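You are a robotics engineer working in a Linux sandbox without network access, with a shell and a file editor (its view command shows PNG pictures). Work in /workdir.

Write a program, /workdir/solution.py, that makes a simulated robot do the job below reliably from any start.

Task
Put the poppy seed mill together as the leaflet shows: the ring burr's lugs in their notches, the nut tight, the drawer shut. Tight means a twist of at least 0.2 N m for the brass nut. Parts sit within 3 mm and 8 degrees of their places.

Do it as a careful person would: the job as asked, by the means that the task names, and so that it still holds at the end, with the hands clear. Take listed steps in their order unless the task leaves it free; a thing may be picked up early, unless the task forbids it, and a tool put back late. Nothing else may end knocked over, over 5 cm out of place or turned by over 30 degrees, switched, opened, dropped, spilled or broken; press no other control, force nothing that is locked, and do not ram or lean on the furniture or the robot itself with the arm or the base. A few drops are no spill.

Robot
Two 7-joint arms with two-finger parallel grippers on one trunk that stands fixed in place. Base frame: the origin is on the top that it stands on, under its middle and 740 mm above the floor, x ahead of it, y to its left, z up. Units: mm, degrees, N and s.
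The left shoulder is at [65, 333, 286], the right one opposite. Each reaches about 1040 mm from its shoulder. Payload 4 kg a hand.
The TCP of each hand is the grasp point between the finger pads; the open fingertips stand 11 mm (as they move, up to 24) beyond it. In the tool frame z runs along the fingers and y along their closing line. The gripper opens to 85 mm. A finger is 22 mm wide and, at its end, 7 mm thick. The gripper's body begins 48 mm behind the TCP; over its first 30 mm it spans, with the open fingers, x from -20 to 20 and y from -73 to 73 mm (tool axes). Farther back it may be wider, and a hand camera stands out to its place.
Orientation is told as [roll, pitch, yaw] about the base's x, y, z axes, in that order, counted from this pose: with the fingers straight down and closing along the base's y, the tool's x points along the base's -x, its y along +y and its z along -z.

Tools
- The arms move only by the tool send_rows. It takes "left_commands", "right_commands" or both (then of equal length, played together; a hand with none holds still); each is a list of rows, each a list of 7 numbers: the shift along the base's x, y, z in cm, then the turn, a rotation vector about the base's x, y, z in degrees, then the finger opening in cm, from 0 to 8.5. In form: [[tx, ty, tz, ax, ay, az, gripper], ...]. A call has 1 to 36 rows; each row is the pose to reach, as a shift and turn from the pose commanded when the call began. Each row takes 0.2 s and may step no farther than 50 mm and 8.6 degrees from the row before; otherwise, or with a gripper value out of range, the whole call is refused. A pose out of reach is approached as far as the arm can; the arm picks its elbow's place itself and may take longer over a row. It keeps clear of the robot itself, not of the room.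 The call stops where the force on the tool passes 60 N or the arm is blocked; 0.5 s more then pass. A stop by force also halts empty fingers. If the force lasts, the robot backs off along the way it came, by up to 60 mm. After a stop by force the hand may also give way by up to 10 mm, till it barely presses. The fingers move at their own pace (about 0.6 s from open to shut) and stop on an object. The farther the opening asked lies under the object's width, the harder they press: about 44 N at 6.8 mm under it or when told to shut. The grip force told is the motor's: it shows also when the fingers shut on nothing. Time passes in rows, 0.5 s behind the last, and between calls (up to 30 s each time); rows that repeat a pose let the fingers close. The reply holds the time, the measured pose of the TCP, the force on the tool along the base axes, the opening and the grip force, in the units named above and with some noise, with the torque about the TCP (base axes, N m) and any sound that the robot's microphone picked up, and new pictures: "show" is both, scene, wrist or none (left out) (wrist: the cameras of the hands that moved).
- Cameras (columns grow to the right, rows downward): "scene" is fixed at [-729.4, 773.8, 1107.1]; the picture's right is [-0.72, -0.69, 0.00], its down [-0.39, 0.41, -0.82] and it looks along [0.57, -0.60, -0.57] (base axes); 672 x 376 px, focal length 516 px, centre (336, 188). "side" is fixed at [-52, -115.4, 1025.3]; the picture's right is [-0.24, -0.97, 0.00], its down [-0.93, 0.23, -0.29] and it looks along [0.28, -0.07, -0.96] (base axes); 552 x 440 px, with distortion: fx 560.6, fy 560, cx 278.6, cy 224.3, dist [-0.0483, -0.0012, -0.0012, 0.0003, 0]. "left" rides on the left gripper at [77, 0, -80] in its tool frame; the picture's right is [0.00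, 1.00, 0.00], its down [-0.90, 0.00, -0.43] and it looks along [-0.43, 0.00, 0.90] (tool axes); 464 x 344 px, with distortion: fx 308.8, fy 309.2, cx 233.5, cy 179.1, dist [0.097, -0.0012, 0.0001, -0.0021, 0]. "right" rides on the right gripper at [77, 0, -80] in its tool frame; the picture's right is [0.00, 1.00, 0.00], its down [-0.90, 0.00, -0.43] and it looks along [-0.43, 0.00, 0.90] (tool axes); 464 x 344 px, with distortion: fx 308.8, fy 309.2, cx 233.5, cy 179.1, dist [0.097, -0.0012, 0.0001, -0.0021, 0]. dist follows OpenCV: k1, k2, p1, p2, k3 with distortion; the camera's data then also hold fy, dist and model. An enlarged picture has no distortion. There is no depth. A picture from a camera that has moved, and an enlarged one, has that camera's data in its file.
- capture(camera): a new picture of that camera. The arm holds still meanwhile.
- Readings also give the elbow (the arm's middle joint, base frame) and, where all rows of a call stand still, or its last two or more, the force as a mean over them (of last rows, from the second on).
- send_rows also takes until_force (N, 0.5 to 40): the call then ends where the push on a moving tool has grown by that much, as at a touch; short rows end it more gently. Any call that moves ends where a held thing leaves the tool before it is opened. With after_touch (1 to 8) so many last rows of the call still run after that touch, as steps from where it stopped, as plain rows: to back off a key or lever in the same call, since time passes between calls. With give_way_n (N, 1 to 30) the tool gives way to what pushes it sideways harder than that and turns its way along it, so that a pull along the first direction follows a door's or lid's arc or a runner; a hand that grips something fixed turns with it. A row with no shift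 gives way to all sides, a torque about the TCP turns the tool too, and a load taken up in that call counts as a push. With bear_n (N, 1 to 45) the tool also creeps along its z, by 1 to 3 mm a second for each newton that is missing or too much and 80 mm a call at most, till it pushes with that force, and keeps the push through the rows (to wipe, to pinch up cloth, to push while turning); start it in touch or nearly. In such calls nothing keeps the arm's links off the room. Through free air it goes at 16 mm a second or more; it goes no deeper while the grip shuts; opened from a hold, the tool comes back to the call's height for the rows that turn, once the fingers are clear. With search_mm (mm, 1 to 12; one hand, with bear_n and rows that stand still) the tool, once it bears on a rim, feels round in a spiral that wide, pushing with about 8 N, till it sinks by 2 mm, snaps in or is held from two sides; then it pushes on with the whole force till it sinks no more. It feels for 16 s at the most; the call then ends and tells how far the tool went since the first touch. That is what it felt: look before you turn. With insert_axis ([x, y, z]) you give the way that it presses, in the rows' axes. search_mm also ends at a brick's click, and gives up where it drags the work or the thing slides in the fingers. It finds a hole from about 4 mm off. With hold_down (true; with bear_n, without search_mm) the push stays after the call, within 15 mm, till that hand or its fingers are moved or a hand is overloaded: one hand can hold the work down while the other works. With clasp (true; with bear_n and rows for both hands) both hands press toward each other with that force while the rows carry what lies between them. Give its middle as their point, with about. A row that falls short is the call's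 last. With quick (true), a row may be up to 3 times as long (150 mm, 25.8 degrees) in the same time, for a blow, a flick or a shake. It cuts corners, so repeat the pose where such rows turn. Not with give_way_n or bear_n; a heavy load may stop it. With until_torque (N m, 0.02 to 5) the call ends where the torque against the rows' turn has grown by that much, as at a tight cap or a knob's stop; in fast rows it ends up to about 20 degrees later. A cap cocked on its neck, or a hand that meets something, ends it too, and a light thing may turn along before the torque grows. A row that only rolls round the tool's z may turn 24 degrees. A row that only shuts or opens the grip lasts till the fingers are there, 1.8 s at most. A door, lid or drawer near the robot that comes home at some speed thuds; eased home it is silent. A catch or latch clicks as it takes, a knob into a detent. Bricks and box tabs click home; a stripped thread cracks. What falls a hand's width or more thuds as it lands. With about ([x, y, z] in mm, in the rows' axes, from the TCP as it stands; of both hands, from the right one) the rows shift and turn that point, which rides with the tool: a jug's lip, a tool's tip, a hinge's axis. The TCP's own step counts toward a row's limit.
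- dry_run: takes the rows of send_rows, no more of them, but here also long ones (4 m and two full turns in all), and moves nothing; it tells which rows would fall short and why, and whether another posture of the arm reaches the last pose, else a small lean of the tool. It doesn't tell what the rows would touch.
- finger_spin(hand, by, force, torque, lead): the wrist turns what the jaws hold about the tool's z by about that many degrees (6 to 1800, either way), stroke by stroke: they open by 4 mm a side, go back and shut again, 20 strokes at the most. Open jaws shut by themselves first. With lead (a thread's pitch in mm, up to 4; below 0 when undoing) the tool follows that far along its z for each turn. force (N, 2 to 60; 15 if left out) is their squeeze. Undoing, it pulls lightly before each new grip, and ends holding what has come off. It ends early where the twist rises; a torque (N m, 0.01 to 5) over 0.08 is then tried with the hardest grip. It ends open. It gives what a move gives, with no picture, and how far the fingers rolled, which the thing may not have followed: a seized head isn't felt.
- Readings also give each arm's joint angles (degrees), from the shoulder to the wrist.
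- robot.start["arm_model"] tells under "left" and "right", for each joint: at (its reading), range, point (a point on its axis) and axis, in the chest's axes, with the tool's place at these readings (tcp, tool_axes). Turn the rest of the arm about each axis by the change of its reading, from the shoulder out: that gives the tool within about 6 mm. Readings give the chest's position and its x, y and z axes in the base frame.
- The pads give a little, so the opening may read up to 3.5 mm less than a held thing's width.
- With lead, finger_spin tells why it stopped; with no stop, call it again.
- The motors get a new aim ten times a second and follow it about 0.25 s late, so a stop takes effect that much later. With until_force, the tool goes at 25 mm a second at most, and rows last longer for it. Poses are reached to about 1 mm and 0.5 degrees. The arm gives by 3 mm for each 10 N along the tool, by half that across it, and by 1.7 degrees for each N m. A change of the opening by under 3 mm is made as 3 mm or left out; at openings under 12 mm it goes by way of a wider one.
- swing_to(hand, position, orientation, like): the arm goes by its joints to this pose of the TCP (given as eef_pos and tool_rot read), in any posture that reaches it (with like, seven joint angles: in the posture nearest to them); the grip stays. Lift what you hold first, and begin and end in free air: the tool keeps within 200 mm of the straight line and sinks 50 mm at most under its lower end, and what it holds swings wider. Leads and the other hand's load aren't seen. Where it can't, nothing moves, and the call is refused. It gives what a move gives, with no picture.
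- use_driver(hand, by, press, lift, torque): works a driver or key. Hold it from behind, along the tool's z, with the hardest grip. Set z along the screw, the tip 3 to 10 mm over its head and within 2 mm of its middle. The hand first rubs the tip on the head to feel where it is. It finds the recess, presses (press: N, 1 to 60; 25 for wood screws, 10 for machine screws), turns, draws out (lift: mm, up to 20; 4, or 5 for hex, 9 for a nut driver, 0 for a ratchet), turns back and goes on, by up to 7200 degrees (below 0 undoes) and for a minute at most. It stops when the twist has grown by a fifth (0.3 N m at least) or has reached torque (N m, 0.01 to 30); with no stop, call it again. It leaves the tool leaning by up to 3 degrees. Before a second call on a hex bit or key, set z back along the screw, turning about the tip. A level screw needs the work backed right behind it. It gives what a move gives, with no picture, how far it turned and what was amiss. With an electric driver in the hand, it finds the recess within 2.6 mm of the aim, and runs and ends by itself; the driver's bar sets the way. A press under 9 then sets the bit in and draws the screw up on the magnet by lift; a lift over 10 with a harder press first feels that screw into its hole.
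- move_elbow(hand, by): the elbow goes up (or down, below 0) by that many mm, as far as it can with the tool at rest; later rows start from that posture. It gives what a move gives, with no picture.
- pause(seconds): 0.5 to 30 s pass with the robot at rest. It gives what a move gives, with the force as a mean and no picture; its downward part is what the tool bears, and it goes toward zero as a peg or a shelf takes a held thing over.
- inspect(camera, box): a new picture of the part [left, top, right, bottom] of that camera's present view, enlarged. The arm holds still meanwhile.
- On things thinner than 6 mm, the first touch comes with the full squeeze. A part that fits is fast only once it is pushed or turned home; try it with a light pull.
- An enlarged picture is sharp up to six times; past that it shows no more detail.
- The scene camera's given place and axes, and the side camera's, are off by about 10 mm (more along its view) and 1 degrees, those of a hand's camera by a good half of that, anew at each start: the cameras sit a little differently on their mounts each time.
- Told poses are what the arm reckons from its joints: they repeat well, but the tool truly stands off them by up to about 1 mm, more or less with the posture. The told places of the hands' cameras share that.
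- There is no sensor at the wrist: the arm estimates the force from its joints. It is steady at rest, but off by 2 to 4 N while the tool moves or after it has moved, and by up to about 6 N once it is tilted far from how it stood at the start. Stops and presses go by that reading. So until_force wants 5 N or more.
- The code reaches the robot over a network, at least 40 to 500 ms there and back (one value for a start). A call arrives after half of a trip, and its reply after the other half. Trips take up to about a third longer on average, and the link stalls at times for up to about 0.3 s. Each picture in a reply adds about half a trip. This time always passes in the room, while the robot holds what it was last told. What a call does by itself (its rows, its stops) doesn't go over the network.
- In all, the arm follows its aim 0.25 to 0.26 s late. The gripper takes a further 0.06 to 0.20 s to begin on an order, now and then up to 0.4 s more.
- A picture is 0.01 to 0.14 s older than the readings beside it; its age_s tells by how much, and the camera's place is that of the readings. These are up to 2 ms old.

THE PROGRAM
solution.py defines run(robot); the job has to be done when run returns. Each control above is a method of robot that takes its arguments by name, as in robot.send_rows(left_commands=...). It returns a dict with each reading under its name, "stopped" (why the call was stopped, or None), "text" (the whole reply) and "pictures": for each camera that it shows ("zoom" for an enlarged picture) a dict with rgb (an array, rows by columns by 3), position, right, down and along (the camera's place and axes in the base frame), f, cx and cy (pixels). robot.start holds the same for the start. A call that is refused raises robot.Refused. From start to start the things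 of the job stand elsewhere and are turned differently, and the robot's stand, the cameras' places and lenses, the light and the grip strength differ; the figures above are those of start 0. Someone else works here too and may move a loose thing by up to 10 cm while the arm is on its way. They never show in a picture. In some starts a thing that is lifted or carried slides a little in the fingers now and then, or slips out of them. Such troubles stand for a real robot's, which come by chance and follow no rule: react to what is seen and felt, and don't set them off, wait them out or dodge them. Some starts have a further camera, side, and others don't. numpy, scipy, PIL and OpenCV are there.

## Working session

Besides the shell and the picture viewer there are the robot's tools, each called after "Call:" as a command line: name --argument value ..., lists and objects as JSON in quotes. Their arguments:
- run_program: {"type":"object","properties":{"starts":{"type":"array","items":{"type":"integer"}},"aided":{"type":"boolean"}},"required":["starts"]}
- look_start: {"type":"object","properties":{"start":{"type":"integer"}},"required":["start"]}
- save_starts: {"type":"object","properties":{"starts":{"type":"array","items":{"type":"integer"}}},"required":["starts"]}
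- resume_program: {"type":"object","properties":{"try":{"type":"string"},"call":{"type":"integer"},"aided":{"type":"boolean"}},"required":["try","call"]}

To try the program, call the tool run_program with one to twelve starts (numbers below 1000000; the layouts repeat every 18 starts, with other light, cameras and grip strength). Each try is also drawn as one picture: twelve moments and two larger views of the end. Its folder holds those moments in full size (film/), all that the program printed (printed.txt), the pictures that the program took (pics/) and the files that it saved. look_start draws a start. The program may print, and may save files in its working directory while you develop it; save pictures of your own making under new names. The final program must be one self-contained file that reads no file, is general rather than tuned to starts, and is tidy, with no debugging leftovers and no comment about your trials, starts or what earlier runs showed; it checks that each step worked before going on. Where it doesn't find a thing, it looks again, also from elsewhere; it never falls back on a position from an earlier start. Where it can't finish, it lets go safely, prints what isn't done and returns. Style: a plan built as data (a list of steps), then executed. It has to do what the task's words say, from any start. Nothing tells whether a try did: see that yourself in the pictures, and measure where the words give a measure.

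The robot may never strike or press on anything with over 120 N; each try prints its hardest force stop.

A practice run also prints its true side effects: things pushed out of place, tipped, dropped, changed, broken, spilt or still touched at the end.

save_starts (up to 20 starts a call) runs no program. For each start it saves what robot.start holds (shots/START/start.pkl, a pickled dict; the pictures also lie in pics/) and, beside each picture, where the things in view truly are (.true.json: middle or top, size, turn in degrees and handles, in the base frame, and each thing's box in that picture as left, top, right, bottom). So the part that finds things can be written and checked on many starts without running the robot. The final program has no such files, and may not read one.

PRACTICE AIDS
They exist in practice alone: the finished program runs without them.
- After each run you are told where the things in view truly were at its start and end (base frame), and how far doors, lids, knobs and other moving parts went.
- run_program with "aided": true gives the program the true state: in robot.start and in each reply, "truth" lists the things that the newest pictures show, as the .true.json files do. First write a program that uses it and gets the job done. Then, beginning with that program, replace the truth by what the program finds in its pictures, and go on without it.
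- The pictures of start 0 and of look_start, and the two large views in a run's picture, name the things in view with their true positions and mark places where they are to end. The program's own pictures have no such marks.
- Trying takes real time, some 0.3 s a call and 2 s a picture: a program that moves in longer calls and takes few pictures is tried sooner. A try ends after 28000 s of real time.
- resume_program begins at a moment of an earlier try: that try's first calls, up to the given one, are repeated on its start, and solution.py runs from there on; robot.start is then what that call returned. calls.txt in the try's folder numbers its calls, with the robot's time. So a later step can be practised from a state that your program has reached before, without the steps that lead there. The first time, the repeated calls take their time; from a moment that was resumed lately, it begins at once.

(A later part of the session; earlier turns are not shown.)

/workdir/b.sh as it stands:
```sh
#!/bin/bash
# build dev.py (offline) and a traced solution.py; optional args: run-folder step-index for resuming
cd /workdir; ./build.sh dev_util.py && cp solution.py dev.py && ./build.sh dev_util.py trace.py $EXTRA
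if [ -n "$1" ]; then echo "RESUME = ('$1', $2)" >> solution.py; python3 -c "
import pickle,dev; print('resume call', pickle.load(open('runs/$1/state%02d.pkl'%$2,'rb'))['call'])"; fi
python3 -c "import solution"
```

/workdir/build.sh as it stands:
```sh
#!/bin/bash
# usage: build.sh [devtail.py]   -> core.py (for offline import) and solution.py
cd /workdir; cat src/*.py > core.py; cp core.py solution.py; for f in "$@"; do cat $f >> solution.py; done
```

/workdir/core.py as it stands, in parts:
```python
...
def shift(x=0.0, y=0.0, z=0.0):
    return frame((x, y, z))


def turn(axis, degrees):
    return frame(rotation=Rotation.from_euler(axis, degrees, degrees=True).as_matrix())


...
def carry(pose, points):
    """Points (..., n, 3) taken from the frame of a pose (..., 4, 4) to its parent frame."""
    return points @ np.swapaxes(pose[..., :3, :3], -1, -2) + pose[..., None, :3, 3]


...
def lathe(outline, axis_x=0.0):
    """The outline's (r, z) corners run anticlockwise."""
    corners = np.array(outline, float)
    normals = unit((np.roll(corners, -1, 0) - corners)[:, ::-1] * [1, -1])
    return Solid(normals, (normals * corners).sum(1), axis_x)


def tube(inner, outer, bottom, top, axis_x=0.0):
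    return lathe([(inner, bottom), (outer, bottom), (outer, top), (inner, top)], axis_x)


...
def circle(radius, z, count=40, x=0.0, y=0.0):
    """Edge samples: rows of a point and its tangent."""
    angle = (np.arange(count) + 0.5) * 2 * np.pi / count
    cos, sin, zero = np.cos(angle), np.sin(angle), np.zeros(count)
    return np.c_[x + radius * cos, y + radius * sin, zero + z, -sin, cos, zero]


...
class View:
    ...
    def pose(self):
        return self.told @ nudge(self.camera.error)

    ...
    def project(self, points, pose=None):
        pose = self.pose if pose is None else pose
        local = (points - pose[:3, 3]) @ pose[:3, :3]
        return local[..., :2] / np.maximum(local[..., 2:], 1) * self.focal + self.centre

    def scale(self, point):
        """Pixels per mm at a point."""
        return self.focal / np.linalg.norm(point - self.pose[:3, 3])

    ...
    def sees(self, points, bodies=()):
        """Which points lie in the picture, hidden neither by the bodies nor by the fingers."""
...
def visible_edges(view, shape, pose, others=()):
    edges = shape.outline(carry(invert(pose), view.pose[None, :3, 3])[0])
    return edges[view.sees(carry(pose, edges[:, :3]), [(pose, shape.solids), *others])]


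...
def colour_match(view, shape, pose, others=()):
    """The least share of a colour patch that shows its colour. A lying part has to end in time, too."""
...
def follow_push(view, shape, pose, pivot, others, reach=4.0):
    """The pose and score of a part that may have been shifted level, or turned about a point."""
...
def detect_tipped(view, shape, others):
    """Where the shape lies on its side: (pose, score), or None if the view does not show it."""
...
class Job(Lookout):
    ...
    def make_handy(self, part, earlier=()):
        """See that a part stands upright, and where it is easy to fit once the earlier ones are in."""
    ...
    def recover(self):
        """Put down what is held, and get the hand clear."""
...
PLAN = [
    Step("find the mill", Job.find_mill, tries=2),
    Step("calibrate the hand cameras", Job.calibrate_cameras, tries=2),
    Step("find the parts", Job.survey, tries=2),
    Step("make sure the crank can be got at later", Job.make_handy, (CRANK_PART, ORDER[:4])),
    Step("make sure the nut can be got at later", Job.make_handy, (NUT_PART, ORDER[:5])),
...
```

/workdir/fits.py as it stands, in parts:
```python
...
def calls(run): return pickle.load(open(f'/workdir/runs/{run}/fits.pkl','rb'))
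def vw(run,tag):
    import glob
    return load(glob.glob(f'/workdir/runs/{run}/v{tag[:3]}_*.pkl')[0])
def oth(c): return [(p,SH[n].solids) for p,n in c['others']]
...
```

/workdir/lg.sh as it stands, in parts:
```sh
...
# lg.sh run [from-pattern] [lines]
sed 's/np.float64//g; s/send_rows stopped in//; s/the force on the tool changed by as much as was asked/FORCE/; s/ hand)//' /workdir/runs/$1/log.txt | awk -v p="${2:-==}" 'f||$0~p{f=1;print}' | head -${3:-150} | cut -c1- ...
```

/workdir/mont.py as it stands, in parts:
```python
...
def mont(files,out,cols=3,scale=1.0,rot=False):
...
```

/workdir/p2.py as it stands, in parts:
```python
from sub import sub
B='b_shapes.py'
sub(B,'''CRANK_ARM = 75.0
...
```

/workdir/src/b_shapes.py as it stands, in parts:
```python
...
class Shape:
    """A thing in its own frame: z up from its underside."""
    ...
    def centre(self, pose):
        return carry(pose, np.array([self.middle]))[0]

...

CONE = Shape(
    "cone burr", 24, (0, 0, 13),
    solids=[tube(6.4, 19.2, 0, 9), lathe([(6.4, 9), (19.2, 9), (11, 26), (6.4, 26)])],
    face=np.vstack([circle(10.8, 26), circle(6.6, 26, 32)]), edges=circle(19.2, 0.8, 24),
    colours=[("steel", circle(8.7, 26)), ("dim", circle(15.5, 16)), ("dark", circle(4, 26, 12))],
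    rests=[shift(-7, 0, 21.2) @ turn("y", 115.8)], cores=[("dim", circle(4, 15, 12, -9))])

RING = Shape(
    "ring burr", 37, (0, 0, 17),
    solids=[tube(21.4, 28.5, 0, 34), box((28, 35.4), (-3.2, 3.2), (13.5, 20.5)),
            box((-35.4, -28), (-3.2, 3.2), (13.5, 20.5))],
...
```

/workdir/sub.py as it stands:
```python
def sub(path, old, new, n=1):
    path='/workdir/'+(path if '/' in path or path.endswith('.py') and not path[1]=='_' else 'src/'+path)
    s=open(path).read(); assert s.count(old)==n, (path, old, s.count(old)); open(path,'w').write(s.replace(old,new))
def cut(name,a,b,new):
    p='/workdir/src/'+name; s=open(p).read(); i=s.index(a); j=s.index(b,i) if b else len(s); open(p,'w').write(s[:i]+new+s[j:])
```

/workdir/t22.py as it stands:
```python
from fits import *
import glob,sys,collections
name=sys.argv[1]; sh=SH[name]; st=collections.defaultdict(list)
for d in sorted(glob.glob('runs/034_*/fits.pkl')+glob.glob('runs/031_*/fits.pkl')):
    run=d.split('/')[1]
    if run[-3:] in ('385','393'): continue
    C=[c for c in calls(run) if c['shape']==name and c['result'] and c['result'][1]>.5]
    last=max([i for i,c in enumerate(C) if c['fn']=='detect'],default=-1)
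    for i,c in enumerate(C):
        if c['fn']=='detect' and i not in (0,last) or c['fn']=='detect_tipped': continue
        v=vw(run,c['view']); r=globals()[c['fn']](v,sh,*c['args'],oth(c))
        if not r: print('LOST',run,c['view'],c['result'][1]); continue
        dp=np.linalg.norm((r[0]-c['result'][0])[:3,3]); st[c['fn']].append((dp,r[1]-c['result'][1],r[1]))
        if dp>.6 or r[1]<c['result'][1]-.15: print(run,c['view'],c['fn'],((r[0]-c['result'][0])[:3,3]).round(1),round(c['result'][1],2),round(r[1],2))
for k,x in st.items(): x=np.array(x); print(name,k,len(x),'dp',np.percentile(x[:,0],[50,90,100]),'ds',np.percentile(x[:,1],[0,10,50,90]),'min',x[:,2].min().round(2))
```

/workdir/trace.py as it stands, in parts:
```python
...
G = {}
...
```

View /workdir/v/a.png

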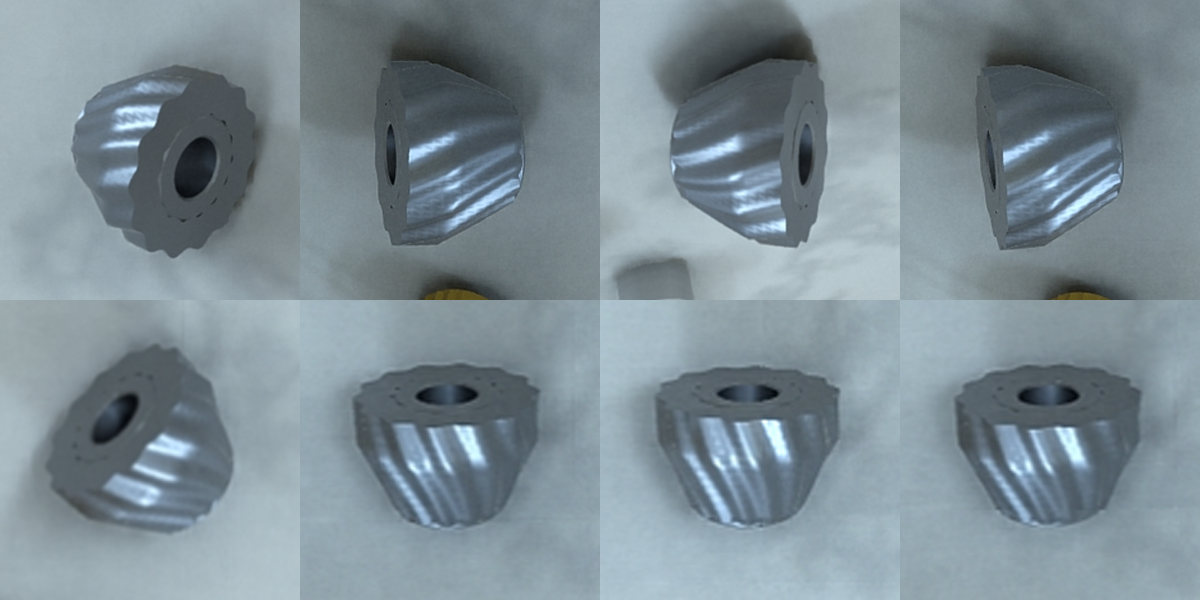

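```bash
cd /workdir && python3 - <<'E'
from sub import sub,cut
cut('b_shapes.py','CONE = Shape(','RING = Shape(','''CONE = Shape(
    "cone burr", 24, (0, 0, 13),
    solids=[tube(6.4, 19.2, 0, 9), lathe([(6.4, 9), (19.2, 9), (11, 26), (6.4, 26)])],
    face=np.vstack([circle(10.8, 26), circle(6.6, 26, 32)]),
    edges=np.vstack([circle(19.2, 0.8, 24), circle(6.6, 0, 24)]),
    colours=[("steel", circle(8.7, 26)), ("dim", circle(15.5, 16)), ("dark", circle(4, 26, 12))],
    flanks=[((19.2, 0), (19.2, 8), 0), ((19.2, 9), (11, 26), 0)],
    rests=[shift(-7, 0, 21.2) @ turn("y", 115.8)], cores=[("dim", circle(14, 0, 16))])

''')
E
./b.sh; cat > t21.py <<'E'
from fits import *
import time,sys
run='039_start385'; C=calls(run); p=np.array([286,-175,16.]); sh=CONE
for c in [c for c in C if c['fn']=='detect_tipped' and c['shape']==sh.name][int(sys.argv[1])::2][:9]:
    v=vw(run,c['view']); t0=time.time(); q=detect_tipped(v,sh,oth(c))
    print(c['view'],'seen' if v.sees(p[None])[0] else '-','was',c['result'] and round(c['result'][1],2),'now',q and (sh.centre(q[0]).round(1),q[0][:2,2].round(2),round(q[1],2),round(colour_match(v,sh,q[0],oth(c)),2)),round(time.time()-t0,1),flush=True)
E
(python3 t21.py 0 > o1.txt & python3 t21.py 1 > o2.txt; wait); cat o1.txt o2.txt | sort | sed 's/np.float64//g; s/array//g'; python3 t22.py 'cone burr' | tail -12;  python3 - <<'E'
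from fits import *
from mont import mont
run='039_start385'
C=calls(run); c=[c for c in C if c['fn']=='detect_tipped' and c['shape']==CONE.name][0]; v=vw(run,c['view']); q=detect_tipped(v,CONE,oth(c)); ims=[]
for t in ('019','039','081','087'):
    v=vw(run,t); r=follow_push(v,CONE,q[0],CONE.centre(q[0]),oth(c)); print(t,CONE.centre(r[0]),r[0][:2,2],r[1])
    u=v.project(CONE.centre(r[0])[None])[0].astype(int); im=np.clip(v.rgb,0,255).astype(np.uint8)[:,:,::-1]; k=int(28*v.scale(q[0][:3,3]))
    im=cv2.resize(im[u[1]-k:u[1]+k,u[0]-k:u[0]+k],(400,400),interpolation=cv2.INTER_CUBIC)
    for a,b in (v.project(carry(r[0],visible_edges(v,CONE,r[0])[:,:3]))-u+k+.5)*200/k: cv2.circle(im,(int(a),int(b)),2,(0,0,255),-1)
    ims.append(im)
mont(ims,'v/a.png',4,.8)
E
```

```text
019_l seen was 0.5 now (([ 286.5, -174.4,   15.5]), ([-0.9 , -0.03]), (0.75), (1.0)) 4.5
020_l seen was 0.63 now (([ 286.7, -174.5,   15.5]), ([-0.9 , -0.02]), (0.75), (1.0)) 5.7
021_l seen was 0.53 now (([ 286.8, -174.8,   15.5]), ([-0.9, -0. ]), (0.69), (1.0)) 6.1
022_l seen was 0.61 now (([ 286.5, -174.3,   15.5]), ([-0.9 , -0.02]), (0.8), (1.0)) 11.3
023_l seen was 0.5 now (([ 286.5, -173.6,   15.5]), ([-0.9,  0. ]), (0.65), (1.0)) 6.4
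024_l seen was 0.52 now (([ 288.3, -176.9,   15.5]), ([ 0.38, -0.82]), (0.47), (0.81)) 6.2
025_l seen was 0.49 now (([ 286.5, -174.4,   15.5]), ([-0.9 , -0.02]), (0.8), (1.0)) 11.8
026_l seen was 0.57 now None 6.2
027_l seen was 0.64 now (([ 286.4, -174.4,   15.5]), ([-0.9 , -0.03]), (0.75), (1.0)) 6.4
028_r seen was 0.52 now (([ 285.8, -174.6,   15.5]), ([-0.9 ,  0.02]), (0.74), (1.0)) 6.0
029_r seen was 0.68 now (([ 286.4, -175.7,   15.5]), ([-0.9, -0. ]), (0.66), (1.0)) 7.2
030_r seen was 0.54 now (([ 285.9, -174.8,   15.5]), ([-0.9 ,  0.01]), (0.79), (1.0)) 6.1
031_r - was 0.45 now (([ 697.3, -101. ,   15.5]), ([ 0.25, -0.87]), (0.55), (0.88)) 6.3
032_r - was 0.61 now (([241.9,  -1.6,  15.5]), ([-0.17,  0.88]), (0.21), (0.56)) 5.8
033_r seen was 0.56 now (([ 285.9, -175.1,   15.5]), ([-0.9 , -0.01]), (0.63), (1.0)) 6.0
034_r - was 0.41 now (([ 407.3, -325.1,   15.6]), ([ 0.39, -0.81]), (0.49), (0.7)) 6.1
035_l - was None now None 4.8
036_l seen was 0.5 now (([ 286.1, -173.9,   15.5]), ([ 0.64, -0.64]), (0.4), (0.75)) 6.6
031_start378 027_l find_along [ 0.  -0.   0.8] 0.8 0.82
031_start379 027_l find_along [ 0.4 -0.2  0.4] 0.74 0.76
031_start380 028_l find_along [ 0.2 -0.1  0.7] 0.83 0.81
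031_start383 031_l find_along [-0.1 -0.1  0.7] 0.77 0.78
034_start387 032_l find_along [-0.2 -0.1  0.8] 0.71 0.72
034_start392 034_r find_along [0.2 0.1 0.8] 0.77 0.8
034_start394 027_l find_along [-0.   0.   1.3] 0.78 0.79
034_start395 028_l find_along [ 0.2 -0.3  0.7] 0.8 0.78
cone burr detect 44 dp [0.04 0.1  0.31] ds [-0.08 -0.06 -0.03 -0.  ] min 0.5
cone burr follow_push 24 dp [0.05 0.09 0.27] ds [-0.1  -0.04 -0.01  0.01] min 0.64
cone burr follow_slide 72 dp [0.05 0.12 1.1 ] ds [-0.1  -0.03 -0.    0.01] min 0.67
cone burr find_along 21 dp [0.71 0.88 1.27] ds [-0.05 -0.02  0.02  0.05] min 0.68
019 [ 286.47 -174.17   15.53] [-0.9  -0.01] 0.7533731714960283
039 [ 286.25 -174.71   15.54] [-0.9  -0.02] 0.6601229045521463
081 [ 285.92 -175.33   15.54] [-0.9  -0.04] 0.7772548756056792
087 [ 285.27 -174.66   15.54] [-0.9   0.03] 0.7721660087895876
```

View /workdir/v/a.png

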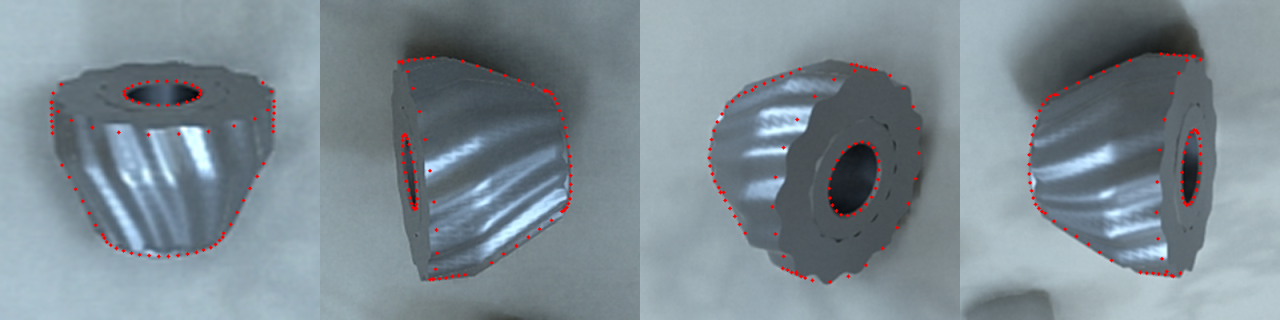

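```bash
cd /workdir && sed -n 143,149p runs/039_start385/calls.txt; cat > x3.py <<'E'


# ---- practice only: the cone is lost
def _fit_once(job, part):
    if not G.get('lost'):
        G['lost'] = 1; del job.bench.loose[CONE]; job.mishap_at = job.arm.pose[:2, 3]; job.recover()
    job.make_handy(part)
PLAN[6].action = _fit_once; PLAN[6].tries = 3
del PLAN[7:]
E
EXTRA=x3.py ./b.sh 039_start385 6
```

```text
143 373.9 s send_rows
144 375.5 s send_rows
145 376.6 s send_rows
146 379.1 s send_rows
147 380.6 s send_rows
148 383.5 s swing_to
149 384.3 s send_rows
resume call 126
```

Call:
resume_program --try "039_start385" --call 145

```text
start 385: the program ran to its end; ended at 456 s after 38 calls; force stops 0; side effects: none; picture: runs/040_start385/film.png
truly, at the start (base frame, mm): thrust washer middle [223.0, -205.0, 4.0], turned -66.0 degrees; cone burr middle [311.0, -215.0, 13.0], turned -96.0 degrees; ring burr middle [401.0, -306.0, 17.0], turned -49.0 degrees; brass funnel middle [392.0, 66.0, 20.0], turned -69.0 degrees; crank middle [227.0, -286.0, 21.0], turned -109.0 degrees; seed drawer middle [207.0, -33.0, 19.0], turned 138.0 degrees; brass nut middle [142.0, -211.0, 7.0], turned -143.0 degrees; leaflet middle [625.0, -125.0, 133.0], turned -91.0 degrees; sugar snowman middle [410.0, 175.0, 24.0], turned -90.0 degrees; gingerbread tree middle [460.0, 265.0, 50.0], turned -90.0 degrees; gingerbread tree middle [502.0, 265.0, 50.0], turned -90.0 degrees; gingerbread man middle [418.0, 265.0, 44.0], turned -90.0 degrees
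truly, at the end (base frame, mm): thrust washer middle [223.0, -205.0, 4.0], turned -66.0 degrees; cone burr middle [312.0, -165.0, 13.0], turned 113.0 degrees; ring burr middle [401.0, -306.0, 17.0], turned -49.0 degrees; brass funnel middle [392.0, 66.0, 20.0], turned -69.0 degrees; crank middle [227.0, -286.0, 21.0], turned -109.0 degrees; seed drawer middle [207.0, -33.0, 19.0], turned 138.0 degrees; brass nut middle [275.0, -107.0, 7.0], turned -50.0 degrees; gingerbread wall middle [414.0, 705.0, 40.0], turned -90.0 degrees; gingerbread roof middle [265.0, 672.0, 10.0], turned -90.0 degrees; iced cake board middle [370.0, 465.0, 11.0], turned -90.0 degrees; biscuit rack middle [435.0, 705.0, 10.0], turned -90.0 degrees
#161 t440 The mill is put together.
```

```bash
cd /workdir && ls && wc -l src/*.py && cat b.sh build.sh && cat t22.py | head -60
```

```text
b.sh
base0.py
base1.py
build.sh
core.py
dev.py
dev_util.py
e1.py
e2.py
e3.py
ev.py
fit2.py
fitdev.py
fits.py
geo.py
kin.py
lg.sh
m1.py
m10.py
m11.py
m2.py
m3.py
m4.py
m5.py
m6.py
m7.py
m8.py
m9.py
mont.py
o1.txt
o2.txt
offline.py
p1.py
p2.py
p3.py
p4.py
p5.py
pics
runs
shots
show.py
solution.py
src
src_028
src_030
src_034
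start0
sub.py
t1.py
t10.py
t11.py
t12.py
t13.py
t14.py
t15.py
t16.py
t17.py
t18.py
t19.py
t2.py
t20.py
t21.py
t22.py
t3.py
t4.py
t5.py
t6.py
t7.py
t8.py
t9.py
trace.py
v
x1.py
x2.py
x3.py
x4.py
  152 src/a_geometry.py
  169 src/b_shapes.py
  406 src/c_vision.py
  169 src/d_arm.py
   91 src/e_world.py
  285 src/f_planner.py
  207 src/g_job.py
  321 src/h_work.py
   72 src/i_plan.py
 1872 total
#!/bin/bash
# build dev.py (offline) and a traced solution.py; optional args: run-folder step-index for resuming
cd /workdir; ./build.sh dev_util.py && cp solution.py dev.py && ./build.sh dev_util.py trace.py $EXTRA
if [ -n "$1" ]; then echo "RESUME = ('$1', $2)" >> solution.py; python3 -c "
import pickle,dev; print('resume call', pickle.load(open('runs/$1/state%02d.pkl'%$2,'rb'))['call'])"; fi
python3 -c "import solution"
#!/bin/bash
# usage: build.sh [devtail.py]   -> core.py (for offline import) and solution.py
cd /workdir; cat src/*.py > core.py; cp core.py solution.py; for f in "$@"; do cat $f >> solution.py; done
from fits import *
import glob,sys,collections
name=sys.argv[1]; sh=SH[name]; st=collections.defaultdict(list)
for d in sorted(glob.glob('runs/034_*/fits.pkl')+glob.glob('runs/031_*/fits.pkl')):
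    run=d.split('/')[1]
    if run[-3:] in ('385','393'): continue
    C=[c for c in calls(run) if c['shape']==name and c['result'] and c['result'][1]>.5]
    last=max([i for i,c in enumerate(C) if c['fn']=='detect'],default=-1)
    for i,c in enumerate(C):
        if c['fn']=='detect' and i not in (0,last) or c['fn']=='detect_tipped': continue
        v=vw(run,c['view']); r=globals()[c['fn']](v,sh,*c['args'],oth(c))
        if not r: print('LOST',run,c['view'],c['result'][1]); continue
        dp=np.linalg.norm((r[0]-c['result'][0])[:3,3]); st[c['fn']].append((dp,r[1]-c['result'][1],r[1]))
        if dp>.6 or r[1]<c['result'][1]-.15: print(run,c['view'],c['fn'],((r[0]-c['result'][0])[:3,3]).round(1),round(c['result'][1],2),round(r[1],2))
for k,x in st.items(): x=np.array(x); print(name,k,len(x),'dp',np.percentile(x[:,0],[50,90,100]),'ds',np.percentile(x[:,1],[0,10,50,90]),'min',x[:,2].min().round(2))
```

```bash
cd /workdir && cat src/a_geometry.py src/b_shapes.py
```

```text
"""Put the poppy seed mill together as its leaflet shows.

The hand cameras survey the table and are calibrated on the bare mill. PLAN (at the end of the
file) lists the leaflet's steps. For each part a planner picks an arm and a grasp that are clear of
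everything, the part is measured on the table and again in the fingers, it is fitted with guarded
moves, and its seat is checked in a picture. Units are mm, degrees and N; poses are 4 x 4 matrices.
"""
from contextlib import suppress
from dataclasses import dataclass, field, replace
from functools import cached_property
from itertools import chain
from typing import Callable

import cv2
import numpy as np
from scipy.spatial import ConvexHull
from scipy.spatial.transform import Rotation


class Setback(Exception):
    """A step did not work out; it may be tried again."""


class DeadEnd(Setback):
    """A step did not work out, and trying again would not help."""


# ---------------------------------------------------------------------------------- geometry

UP = np.array([0.0, 0.0, 1.0])


def frame(position=(0, 0, 0), rotation=np.eye(3)):
    pose = np.eye(4)
    pose[:3, :3], pose[:3, 3] = rotation, position
    return pose


def shift(x=0.0, y=0.0, z=0.0):
    return frame((x, y, z))


def turn(axis, degrees):
    return frame(rotation=Rotation.from_euler(axis, degrees, degrees=True).as_matrix())


def nudge(vector):
    """The pose given by a shift and a rotation vector."""
    return frame(vector[:3], Rotation.from_rotvec(vector[3:], degrees=True).as_matrix())


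def moved(pose, offset):
    """The pose, or poses, shifted along the base axes."""
    result = np.array(pose)
    result[..., :3, 3] += offset
    return result


def carry(pose, points):
    """Points (..., n, 3) taken from the frame of a pose (..., 4, 4) to its parent frame."""
    return points @ np.swapaxes(pose[..., :3, :3], -1, -2) + pose[..., None, :3, 3]


def invert(pose):
    return np.linalg.inv(pose)


def heading(pose):
    return np.degrees(np.arctan2(pose[1, 0] - pose[0, 1], pose[0, 0] + pose[1, 1]))


def lean(pose):
    return np.degrees(np.arccos(np.clip(pose[2, 2], -1, 1)))


def unit(vectors):
    return vectors / np.maximum(np.linalg.norm(vectors, axis=-1, keepdims=True), 1e-9)


FINGERS_DOWN = turn("y", 180)


class Solid:
    """A convex solid bounded by planes, or a convex (r, z) outline swept about an upright axis."""

    def __init__(self, normals, offsets, axis_x=None):
        self.normals, self.offsets, self.axis_x = np.array(normals), np.array(offsets), axis_x

    def distance(self, points):
        if self.axis_x is not None:
            radius = np.hypot(points[..., 0] - self.axis_x, points[..., 1])
            points = np.stack([radius, points[..., 2]], -1)
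        gaps = points @ self.normals.T - self.offsets
        return np.linalg.norm(np.maximum(gaps, 0), axis=-1) + np.minimum(gaps.max(-1), 0)


def box(x, y, z):
    low, high = np.sort([x, y, z], axis=1).T
    return Solid(np.vstack([np.eye(3), -np.eye(3)]), np.r_[high, -low])


def lathe(outline, axis_x=0.0):
    """The outline's (r, z) corners run anticlockwise."""
    corners = np.array(outline, float)
    normals = unit((np.roll(corners, -1, 0) - corners)[:, ::-1] * [1, -1])
    return Solid(normals, (normals * corners).sum(1), axis_x)


def tube(inner, outer, bottom, top, axis_x=0.0):
    return lathe([(inner, bottom), (outer, bottom), (outer, top), (inner, top)], axis_x)


def rod(radius, bottom, top, axis_x=0.0):
    return tube(-radius, radius, bottom, top, axis_x)


def distance_to(bodies, points):
    """Signed distance from points to the nearest of the bodies, each a (pose, solids) pair."""
    nearest = np.full(points.shape[:-1], np.inf)
    for pose, solids in bodies:
        local = (points - pose[:3, 3]) @ pose[:3, :3]
        for solid in solids:
            nearest = np.minimum(nearest, solid.distance(local))
    return nearest


def circle(radius, z, count=40, x=0.0, y=0.0):
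    """Edge samples: rows of a point and its tangent."""
    angle = (np.arange(count) + 0.5) * 2 * np.pi / count
    cos, sin, zero = np.cos(angle), np.sin(angle), np.zeros(count)
    return np.c_[x + radius * cos, y + radius * sin, zero + z, -sin, cos, zero]


def lines(corners, count=8, closed=False):
    """Edge samples along a chain of corners, keeping off the corners themselves."""
    corners = np.array(corners, float)
    ends = np.roll(corners, -1, 0) if closed else corners[1:]
    share = np.linspace(0.15, 0.85, count)[:, None]
    return np.vstack([np.c_[a + share * (b - a), np.tile(unit(b - a), (count, 1))]
                      for a, b in zip(corners, ends)])


def rectangle(x, y, z, count=8):
    return lines([(x[0], y[0], z), (x[1], y[0], z), (x[1], y[1], z), (x[0], y[1], z)], count, True)


def mirrored(edges, axis):
    """The edge samples together with their mirror image in x (0) or y (1)."""
    flip = np.ones(6)
    flip[[axis, axis + 3]] = -1
    return np.vstack([edges, edges * flip])


# ------------------------------------------------------------------------ the mill and its parts

@dataclass(eq=False)
class Shape:
    """A thing in its own frame: z up from its underside."""
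    name: str
    size: float                     # radius about `middle` that takes in all of it
    middle: tuple
    solids: list
    face: np.ndarray                # edge samples of one level face, by which it is searched for
    edges: np.ndarray               # its other edge samples
    colours: list                   # (colour, edge samples on a patch that shows it)
    flanks: list = field(default_factory=list)   # round sides: (r, z) below, (r, z) above, axis x
    period: float = 0.0             # the turn about z that leaves it alike; 0 if it is round
    face_period: float = 0.0        # the same for its face alone
    rests: list = field(default_factory=list)    # the poses in which it can lie on its side
    cores: list = field(default_factory=list)    # (colour, samples that show it from any side)

    def outline(self, eye):
        """All edge samples, with the flanks as they show from the eye."""
        samples = [self.face, self.edges]
        for below, above, x in self.flanks:
            reach = np.hypot(eye[0] - x, eye[1])
            radius = below[0] + (above[0] - below[0]) * (eye[2] - below[1]) / (above[1] - below[1])
            if reach > 0.15 * abs(eye[2] - above[1]) + abs(radius):
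                for side in (-1, 1):
                    angle = np.arctan2(eye[1], eye[0] - x) + side * np.arccos(radius / reach)
                    samples.append(lines([(x + r * np.cos(angle), r * np.sin(angle), z)
                                          for r, z in (below, above)], 6))
        return np.vstack(samples)

    def lying(self, rest):
        """A stand-in whose face is what shows from above when it lies in a rest pose."""
        edges = self.outline(carry(invert(rest), 1e4 * UP[None])[0])
        points, tangents = carry(rest, edges[:, :3]), edges[:, 3:] @ rest[:3, :3].T
        above = points[:, None] + np.geomspace(0.8, 110, 50)[:, None] * UP
        shown = (distance_to([(rest, self.solids)], above).min(1) > -0.5) & (np.abs(tangents[:, 2]) < 0.9)
        return replace(self, face=np.c_[points, unit(tangents * [1, 1, 0])][shown],
                       middle=(0, 0, 0), face_period=360)

    @cached_property
    def points(self):
        """A few points on its surface that together span it."""
        return np.vstack([self.outline((0, 1e4, 0)), *[patch for _, patch in self.colours]])[::3, :3]

    @property
    def spins(self):
        """The turns about its z that leave it alike."""
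        return np.array([turn("z", yaw) for yaw in np.arange(0, 360, self.period or 15)])

    def centre(self, pose):
        return carry(pose, np.array([self.middle]))[0]

    def turned_like(self, pose, model):
        """The pose that looks the same as this one and is turned most like the model."""
        yaw = heading(invert(pose) @ model)
        return pose @ turn("z", self.period * round(yaw / self.period) if self.period else yaw)


def notched(edges):
    return edges[np.abs(edges[:, 0]) > 6]


def polygon(apothem, z, sides):
    angle = (np.arange(sides) + 0.5) * 2 * np.pi / sides
    radius = apothem / np.cos(np.pi / sides)
    return lines(np.c_[radius * np.cos(angle), radius * np.sin(angle), np.full(sides, z)], 3, True)


# The mill's x runs from its drawer opening to its back; the notches and bolts lie along its y.
DECK, HOUSING_TOP, SHOULDER, HEX_TOP, SHAFT_TIP = 58.0, 80.0, 128.0, 139.0, 154.0
CRANK_TOP, THREAD_START = 140.0, 146.0
SILL, OPENING_X, LEDGE_X = 8.0, -50.0, -54.0

MILL = Shape(
    "mill", 100, (0, 0, 70),
    solids=[box((OPENING_X, 54), (-54, 54), (0, DECK)), box((LEDGE_X, 60), (-60, 60), (0, SILL)),
            box((-12, 12), (-82, 82), (0, 5)), tube(29, 38, DECK, HOUSING_TOP),
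            rod(6, DECK, SHOULDER), rod(4.6, SHOULDER, HEX_TOP), rod(3, HEX_TOP, SHAFT_TIP)],
    face=notched(np.vstack([circle(38, HOUSING_TOP, 56), circle(29.1, HOUSING_TOP, 48)])),
    edges=np.vstack(
        [rectangle((-50.1, 53.8), (-53.9, 53.9), DECK - 1.2, 10), circle(6, SHOULDER - 0.2, 16),
         circle(2, SHAFT_TIP, 8), circle(37.9, DECK + 0.4),
         mirrored(lines([(-12, 59, 2.3), (-12, 82, 2.3), (12, 82, 2.3), (12, 59, 2.3)], 6), 1),
         mirrored(mirrored(lines([(4.3, 29, HOUSING_TOP), (4.3, 38, HOUSING_TOP)], 3), 0), 1)]
        + [circle(3.5, DECK + 0.5, 10, 16.5 * np.cos(a), 16.5 * np.sin(a))
           for a in np.radians(np.arange(0, 360, 60))]),
    colours=[("green", notched(circle(33.5, HOUSING_TOP))),
             ("wood", rectangle((-45, 45), (-45, 45), DECK))],
    flanks=[((6, 90), (6, SHOULDER), 0), ((3, HEX_TOP + 1), (3, SHAFT_TIP - 1), 0)], period=180)

WASHER = Shape(
    "thrust washer", 13, (0, 0, 4), solids=[tube(6.4, 11.5, 0, 8)],
    face=np.vstack([circle(11.4, 7.8), circle(6.5, 7.8, 28)]), edges=circle(11.5, 0.5, 24),
    colours=[("white", circle(9, 8)), ("table", circle(17, 0))], flanks=[((11.5, 0), (11.5, 8), 0)],
    rests=[shift(-4, 0, 11.5) @ turn("y", 90)], cores=[("white", circle(2, 4, 12, -9))])

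CONE = Shape(
    "cone burr", 24, (0, 0, 13),
    solids=[tube(6.4, 19.2, 0, 9), lathe([(6.4, 9), (19.2, 9), (11, 26), (6.4, 26)])],
    face=np.vstack([circle(10.8, 26), circle(6.6, 26, 32)]),
    edges=np.vstack([circle(19.2, 0.8, 24), circle(6.6, 0, 24)]),
    colours=[("steel", circle(8.7, 26)), ("dim", circle(15.5, 16)), ("dark", circle(4, 26, 12))],
    flanks=[((19.2, 0), (19.2, 8), 0), ((19.2, 9), (11, 26), 0)],
    rests=[shift(-7, 0, 21.2) @ turn("y", 115.8)], cores=[("dim", circle(14, 0, 16))])

RING = Shape(
    "ring burr", 37, (0, 0, 17),
    solids=[tube(21.4, 28.5, 0, 34), box((28, 35.4), (-3.2, 3.2), (13.5, 20.5)),
            box((-35.4, -28), (-3.2, 3.2), (13.5, 20.5))],
    face=np.vstack([circle(28.3, 33.5, 48), circle(21.5, 33.5, 48)]),
    edges=np.vstack([circle(28.5, 0.5, 24), mirrored(np.vstack([
        lines([(29, -3.2, 20.2), (35.3, -3.2, 20.2), (35.3, 3.2, 20.2), (29, 3.2, 20.2)], 5),
        lines([(35.3, -3.2, 20), (35.3, -3.2, 13), (35.3, 3.2, 13), (35.3, 3.2, 20)], 3)]), 0)]),
    colours=[("steel", circle(24.8, 34))], flanks=[((28.5, 1), (28.5, 33), 0)], period=180)

FUNNEL = Shape(
    "brass funnel", 52, (0, 0, 20),
    solids=[tube(29, 33.2, 0, 13), tube(21.6, 33, 10, 12.8),
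            lathe([(29.2, 12.8), (32.5, 12.8), (47, 40), (44.5, 40)])],
    face=np.vstack([circle(47, 40, 56), circle(44.5, 40, 56)]),
    edges=np.vstack([circle(29.2, 12.8), circle(21.6, 11.8), circle(33.2, 0.4)]),
    colours=[("brass", circle(38, 28.5)), ("brass", circle(45.7, 40))],
    flanks=[((33.2, 0), (33.2, 13), 0), ((32.5, 12.8), (47, 40), 0)],
    rests=[shift(-19, 0, 31.4) @ turn("y", 71)], cores=[("brass", circle(27, 12, 16))])

CRANK_ARM = 75.0
HANDLE = [(5.5, 11), (10.9, 20), (11.4, 32), (9, 37), (4.5, 41)]     # the outline of its wooden knob
CRANK = Shape(
    "crank", 53, (37, 0, 18),
    solids=[tube(4.2, 11, 0, 12), box((10, CRANK_ARM + 6), (-6, 6), (2.5, 9.5)),
            lathe([(-5, 11), *HANDLE, (-5, 41)], CRANK_ARM)],
    face=np.vstack([circle(11.1, 12, 32)[2:-2], mirrored(lines([(9, 5.9, 9.3), (64, 5.9, 9.3)], 20), 1)]),
    edges=np.vstack([polygon(4.1, 12, 6), circle(11.1, 0.3, 20),
                     mirrored(lines([(9, 5.9, 2.7), (64, 5.9, 2.7)], 10), 1)]),
    colours=[("green", lines([(10, 0, 9.5), (58, 0, 9.5)])), ("steel", circle(8, 12, 16)),
             ("wood", circle(4, 40.5, 8, CRANK_ARM))],
    flanks=[((11.1, 0), (11.1, 12), 0), *[(*pair, CRANK_ARM) for pair in zip(HANDLE, HANDLE[1:])]],
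    period=360, face_period=360,
    rests=[shift(-37, 18 * side, 11) @ turn("y", 2.6) @ turn("x", 81 * side) for side in (-1, 1)],
    cores=[("green", lines([(14, 0, 6), (62, 0, 6)])), ("wood", circle(4, 27, 8, CRANK_ARM))])

NUT = Shape(
    "brass nut", 16, (0, 0, 7), solids=[tube(3.2, 13, 3, 14), tube(3.2, 7.8, 0, 3)],
    face=np.vstack([circle(12.3, 14), circle(3.7, 14, 24)]),
    edges=np.vstack([circle(13.2, 3.5, 24), circle(7.8, 0, 24)]),
    colours=[("brass", circle(9.5, 14)), ("brass", circle(6, 14, 16))],
    flanks=[((13.5, 3), (13.5, 14), 0), ((7.9, 0), (7.9, 3), 0)],
    rests=[shift(-7, 0, 13.3) @ turn("y", 90)], cores=[("brass", circle(4, 8, 12, -9))])

# The drawer's x runs from the back of its front plate to its rear wall; its knob is at -x.
DRAWER_LENGTH, KNOB_END, KNOB_Z = 88.0, -28.0, 19.5
DRAWER = Shape(
    "seed drawer", 70, (30, 0, 18),
    solids=[box((-8, 0), (-36, 36), (0, 37)), box((0, 88), (-29, 29), (0, 4)),
            box((0, 88), (25, 29), (0, 35)), box((0, 88), (-29, -25), (0, 35)),
            box((84, 88), (-29, 29), (0, 35)), box((KNOB_END, -19), (-7.5, 7.5), (12, 27))],
    face=np.vstack([lines([(0, -29, 34.9), (88.1, -29, 34.9), (88.1, 29, 34.9), (0, 29, 34.9)], 14),
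                    lines([(0, -25.1, 34.9), (84.2, -25.1, 34.9), (84.2, 25.1, 34.9), (0, 25.1, 34.9)], 12),
                    lines([(-7.9, -40, 36.6), (-7.9, 40, 36.6)], 14),
                    lines([(0, -40, 36.6), (0, 40, 36.6)], 14)]),
    edges=mirrored(np.vstack([
        lines([(0, 29, 0.6), (88, 29, 0.6), (88, 29, 35)], 6),
        lines([(-7.9, 35.8, 0.6), (-7.9, 35.8, 36.6), (0, 35.8, 36.6), (0, 35.8, 0.6)], 4),
        lines([(-7.9, 0, 0.6), (-7.9, 35.8, 0.6)], 4), lines([(88, 0, 0.6), (88, 29, 0.6)], 4)]), 1),
    colours=[("brass", circle(2.5, 28, 8, -23.5)),
             ("wood", rectangle((-4, 86), (-27, 27), 35))], period=360, face_period=360)
```

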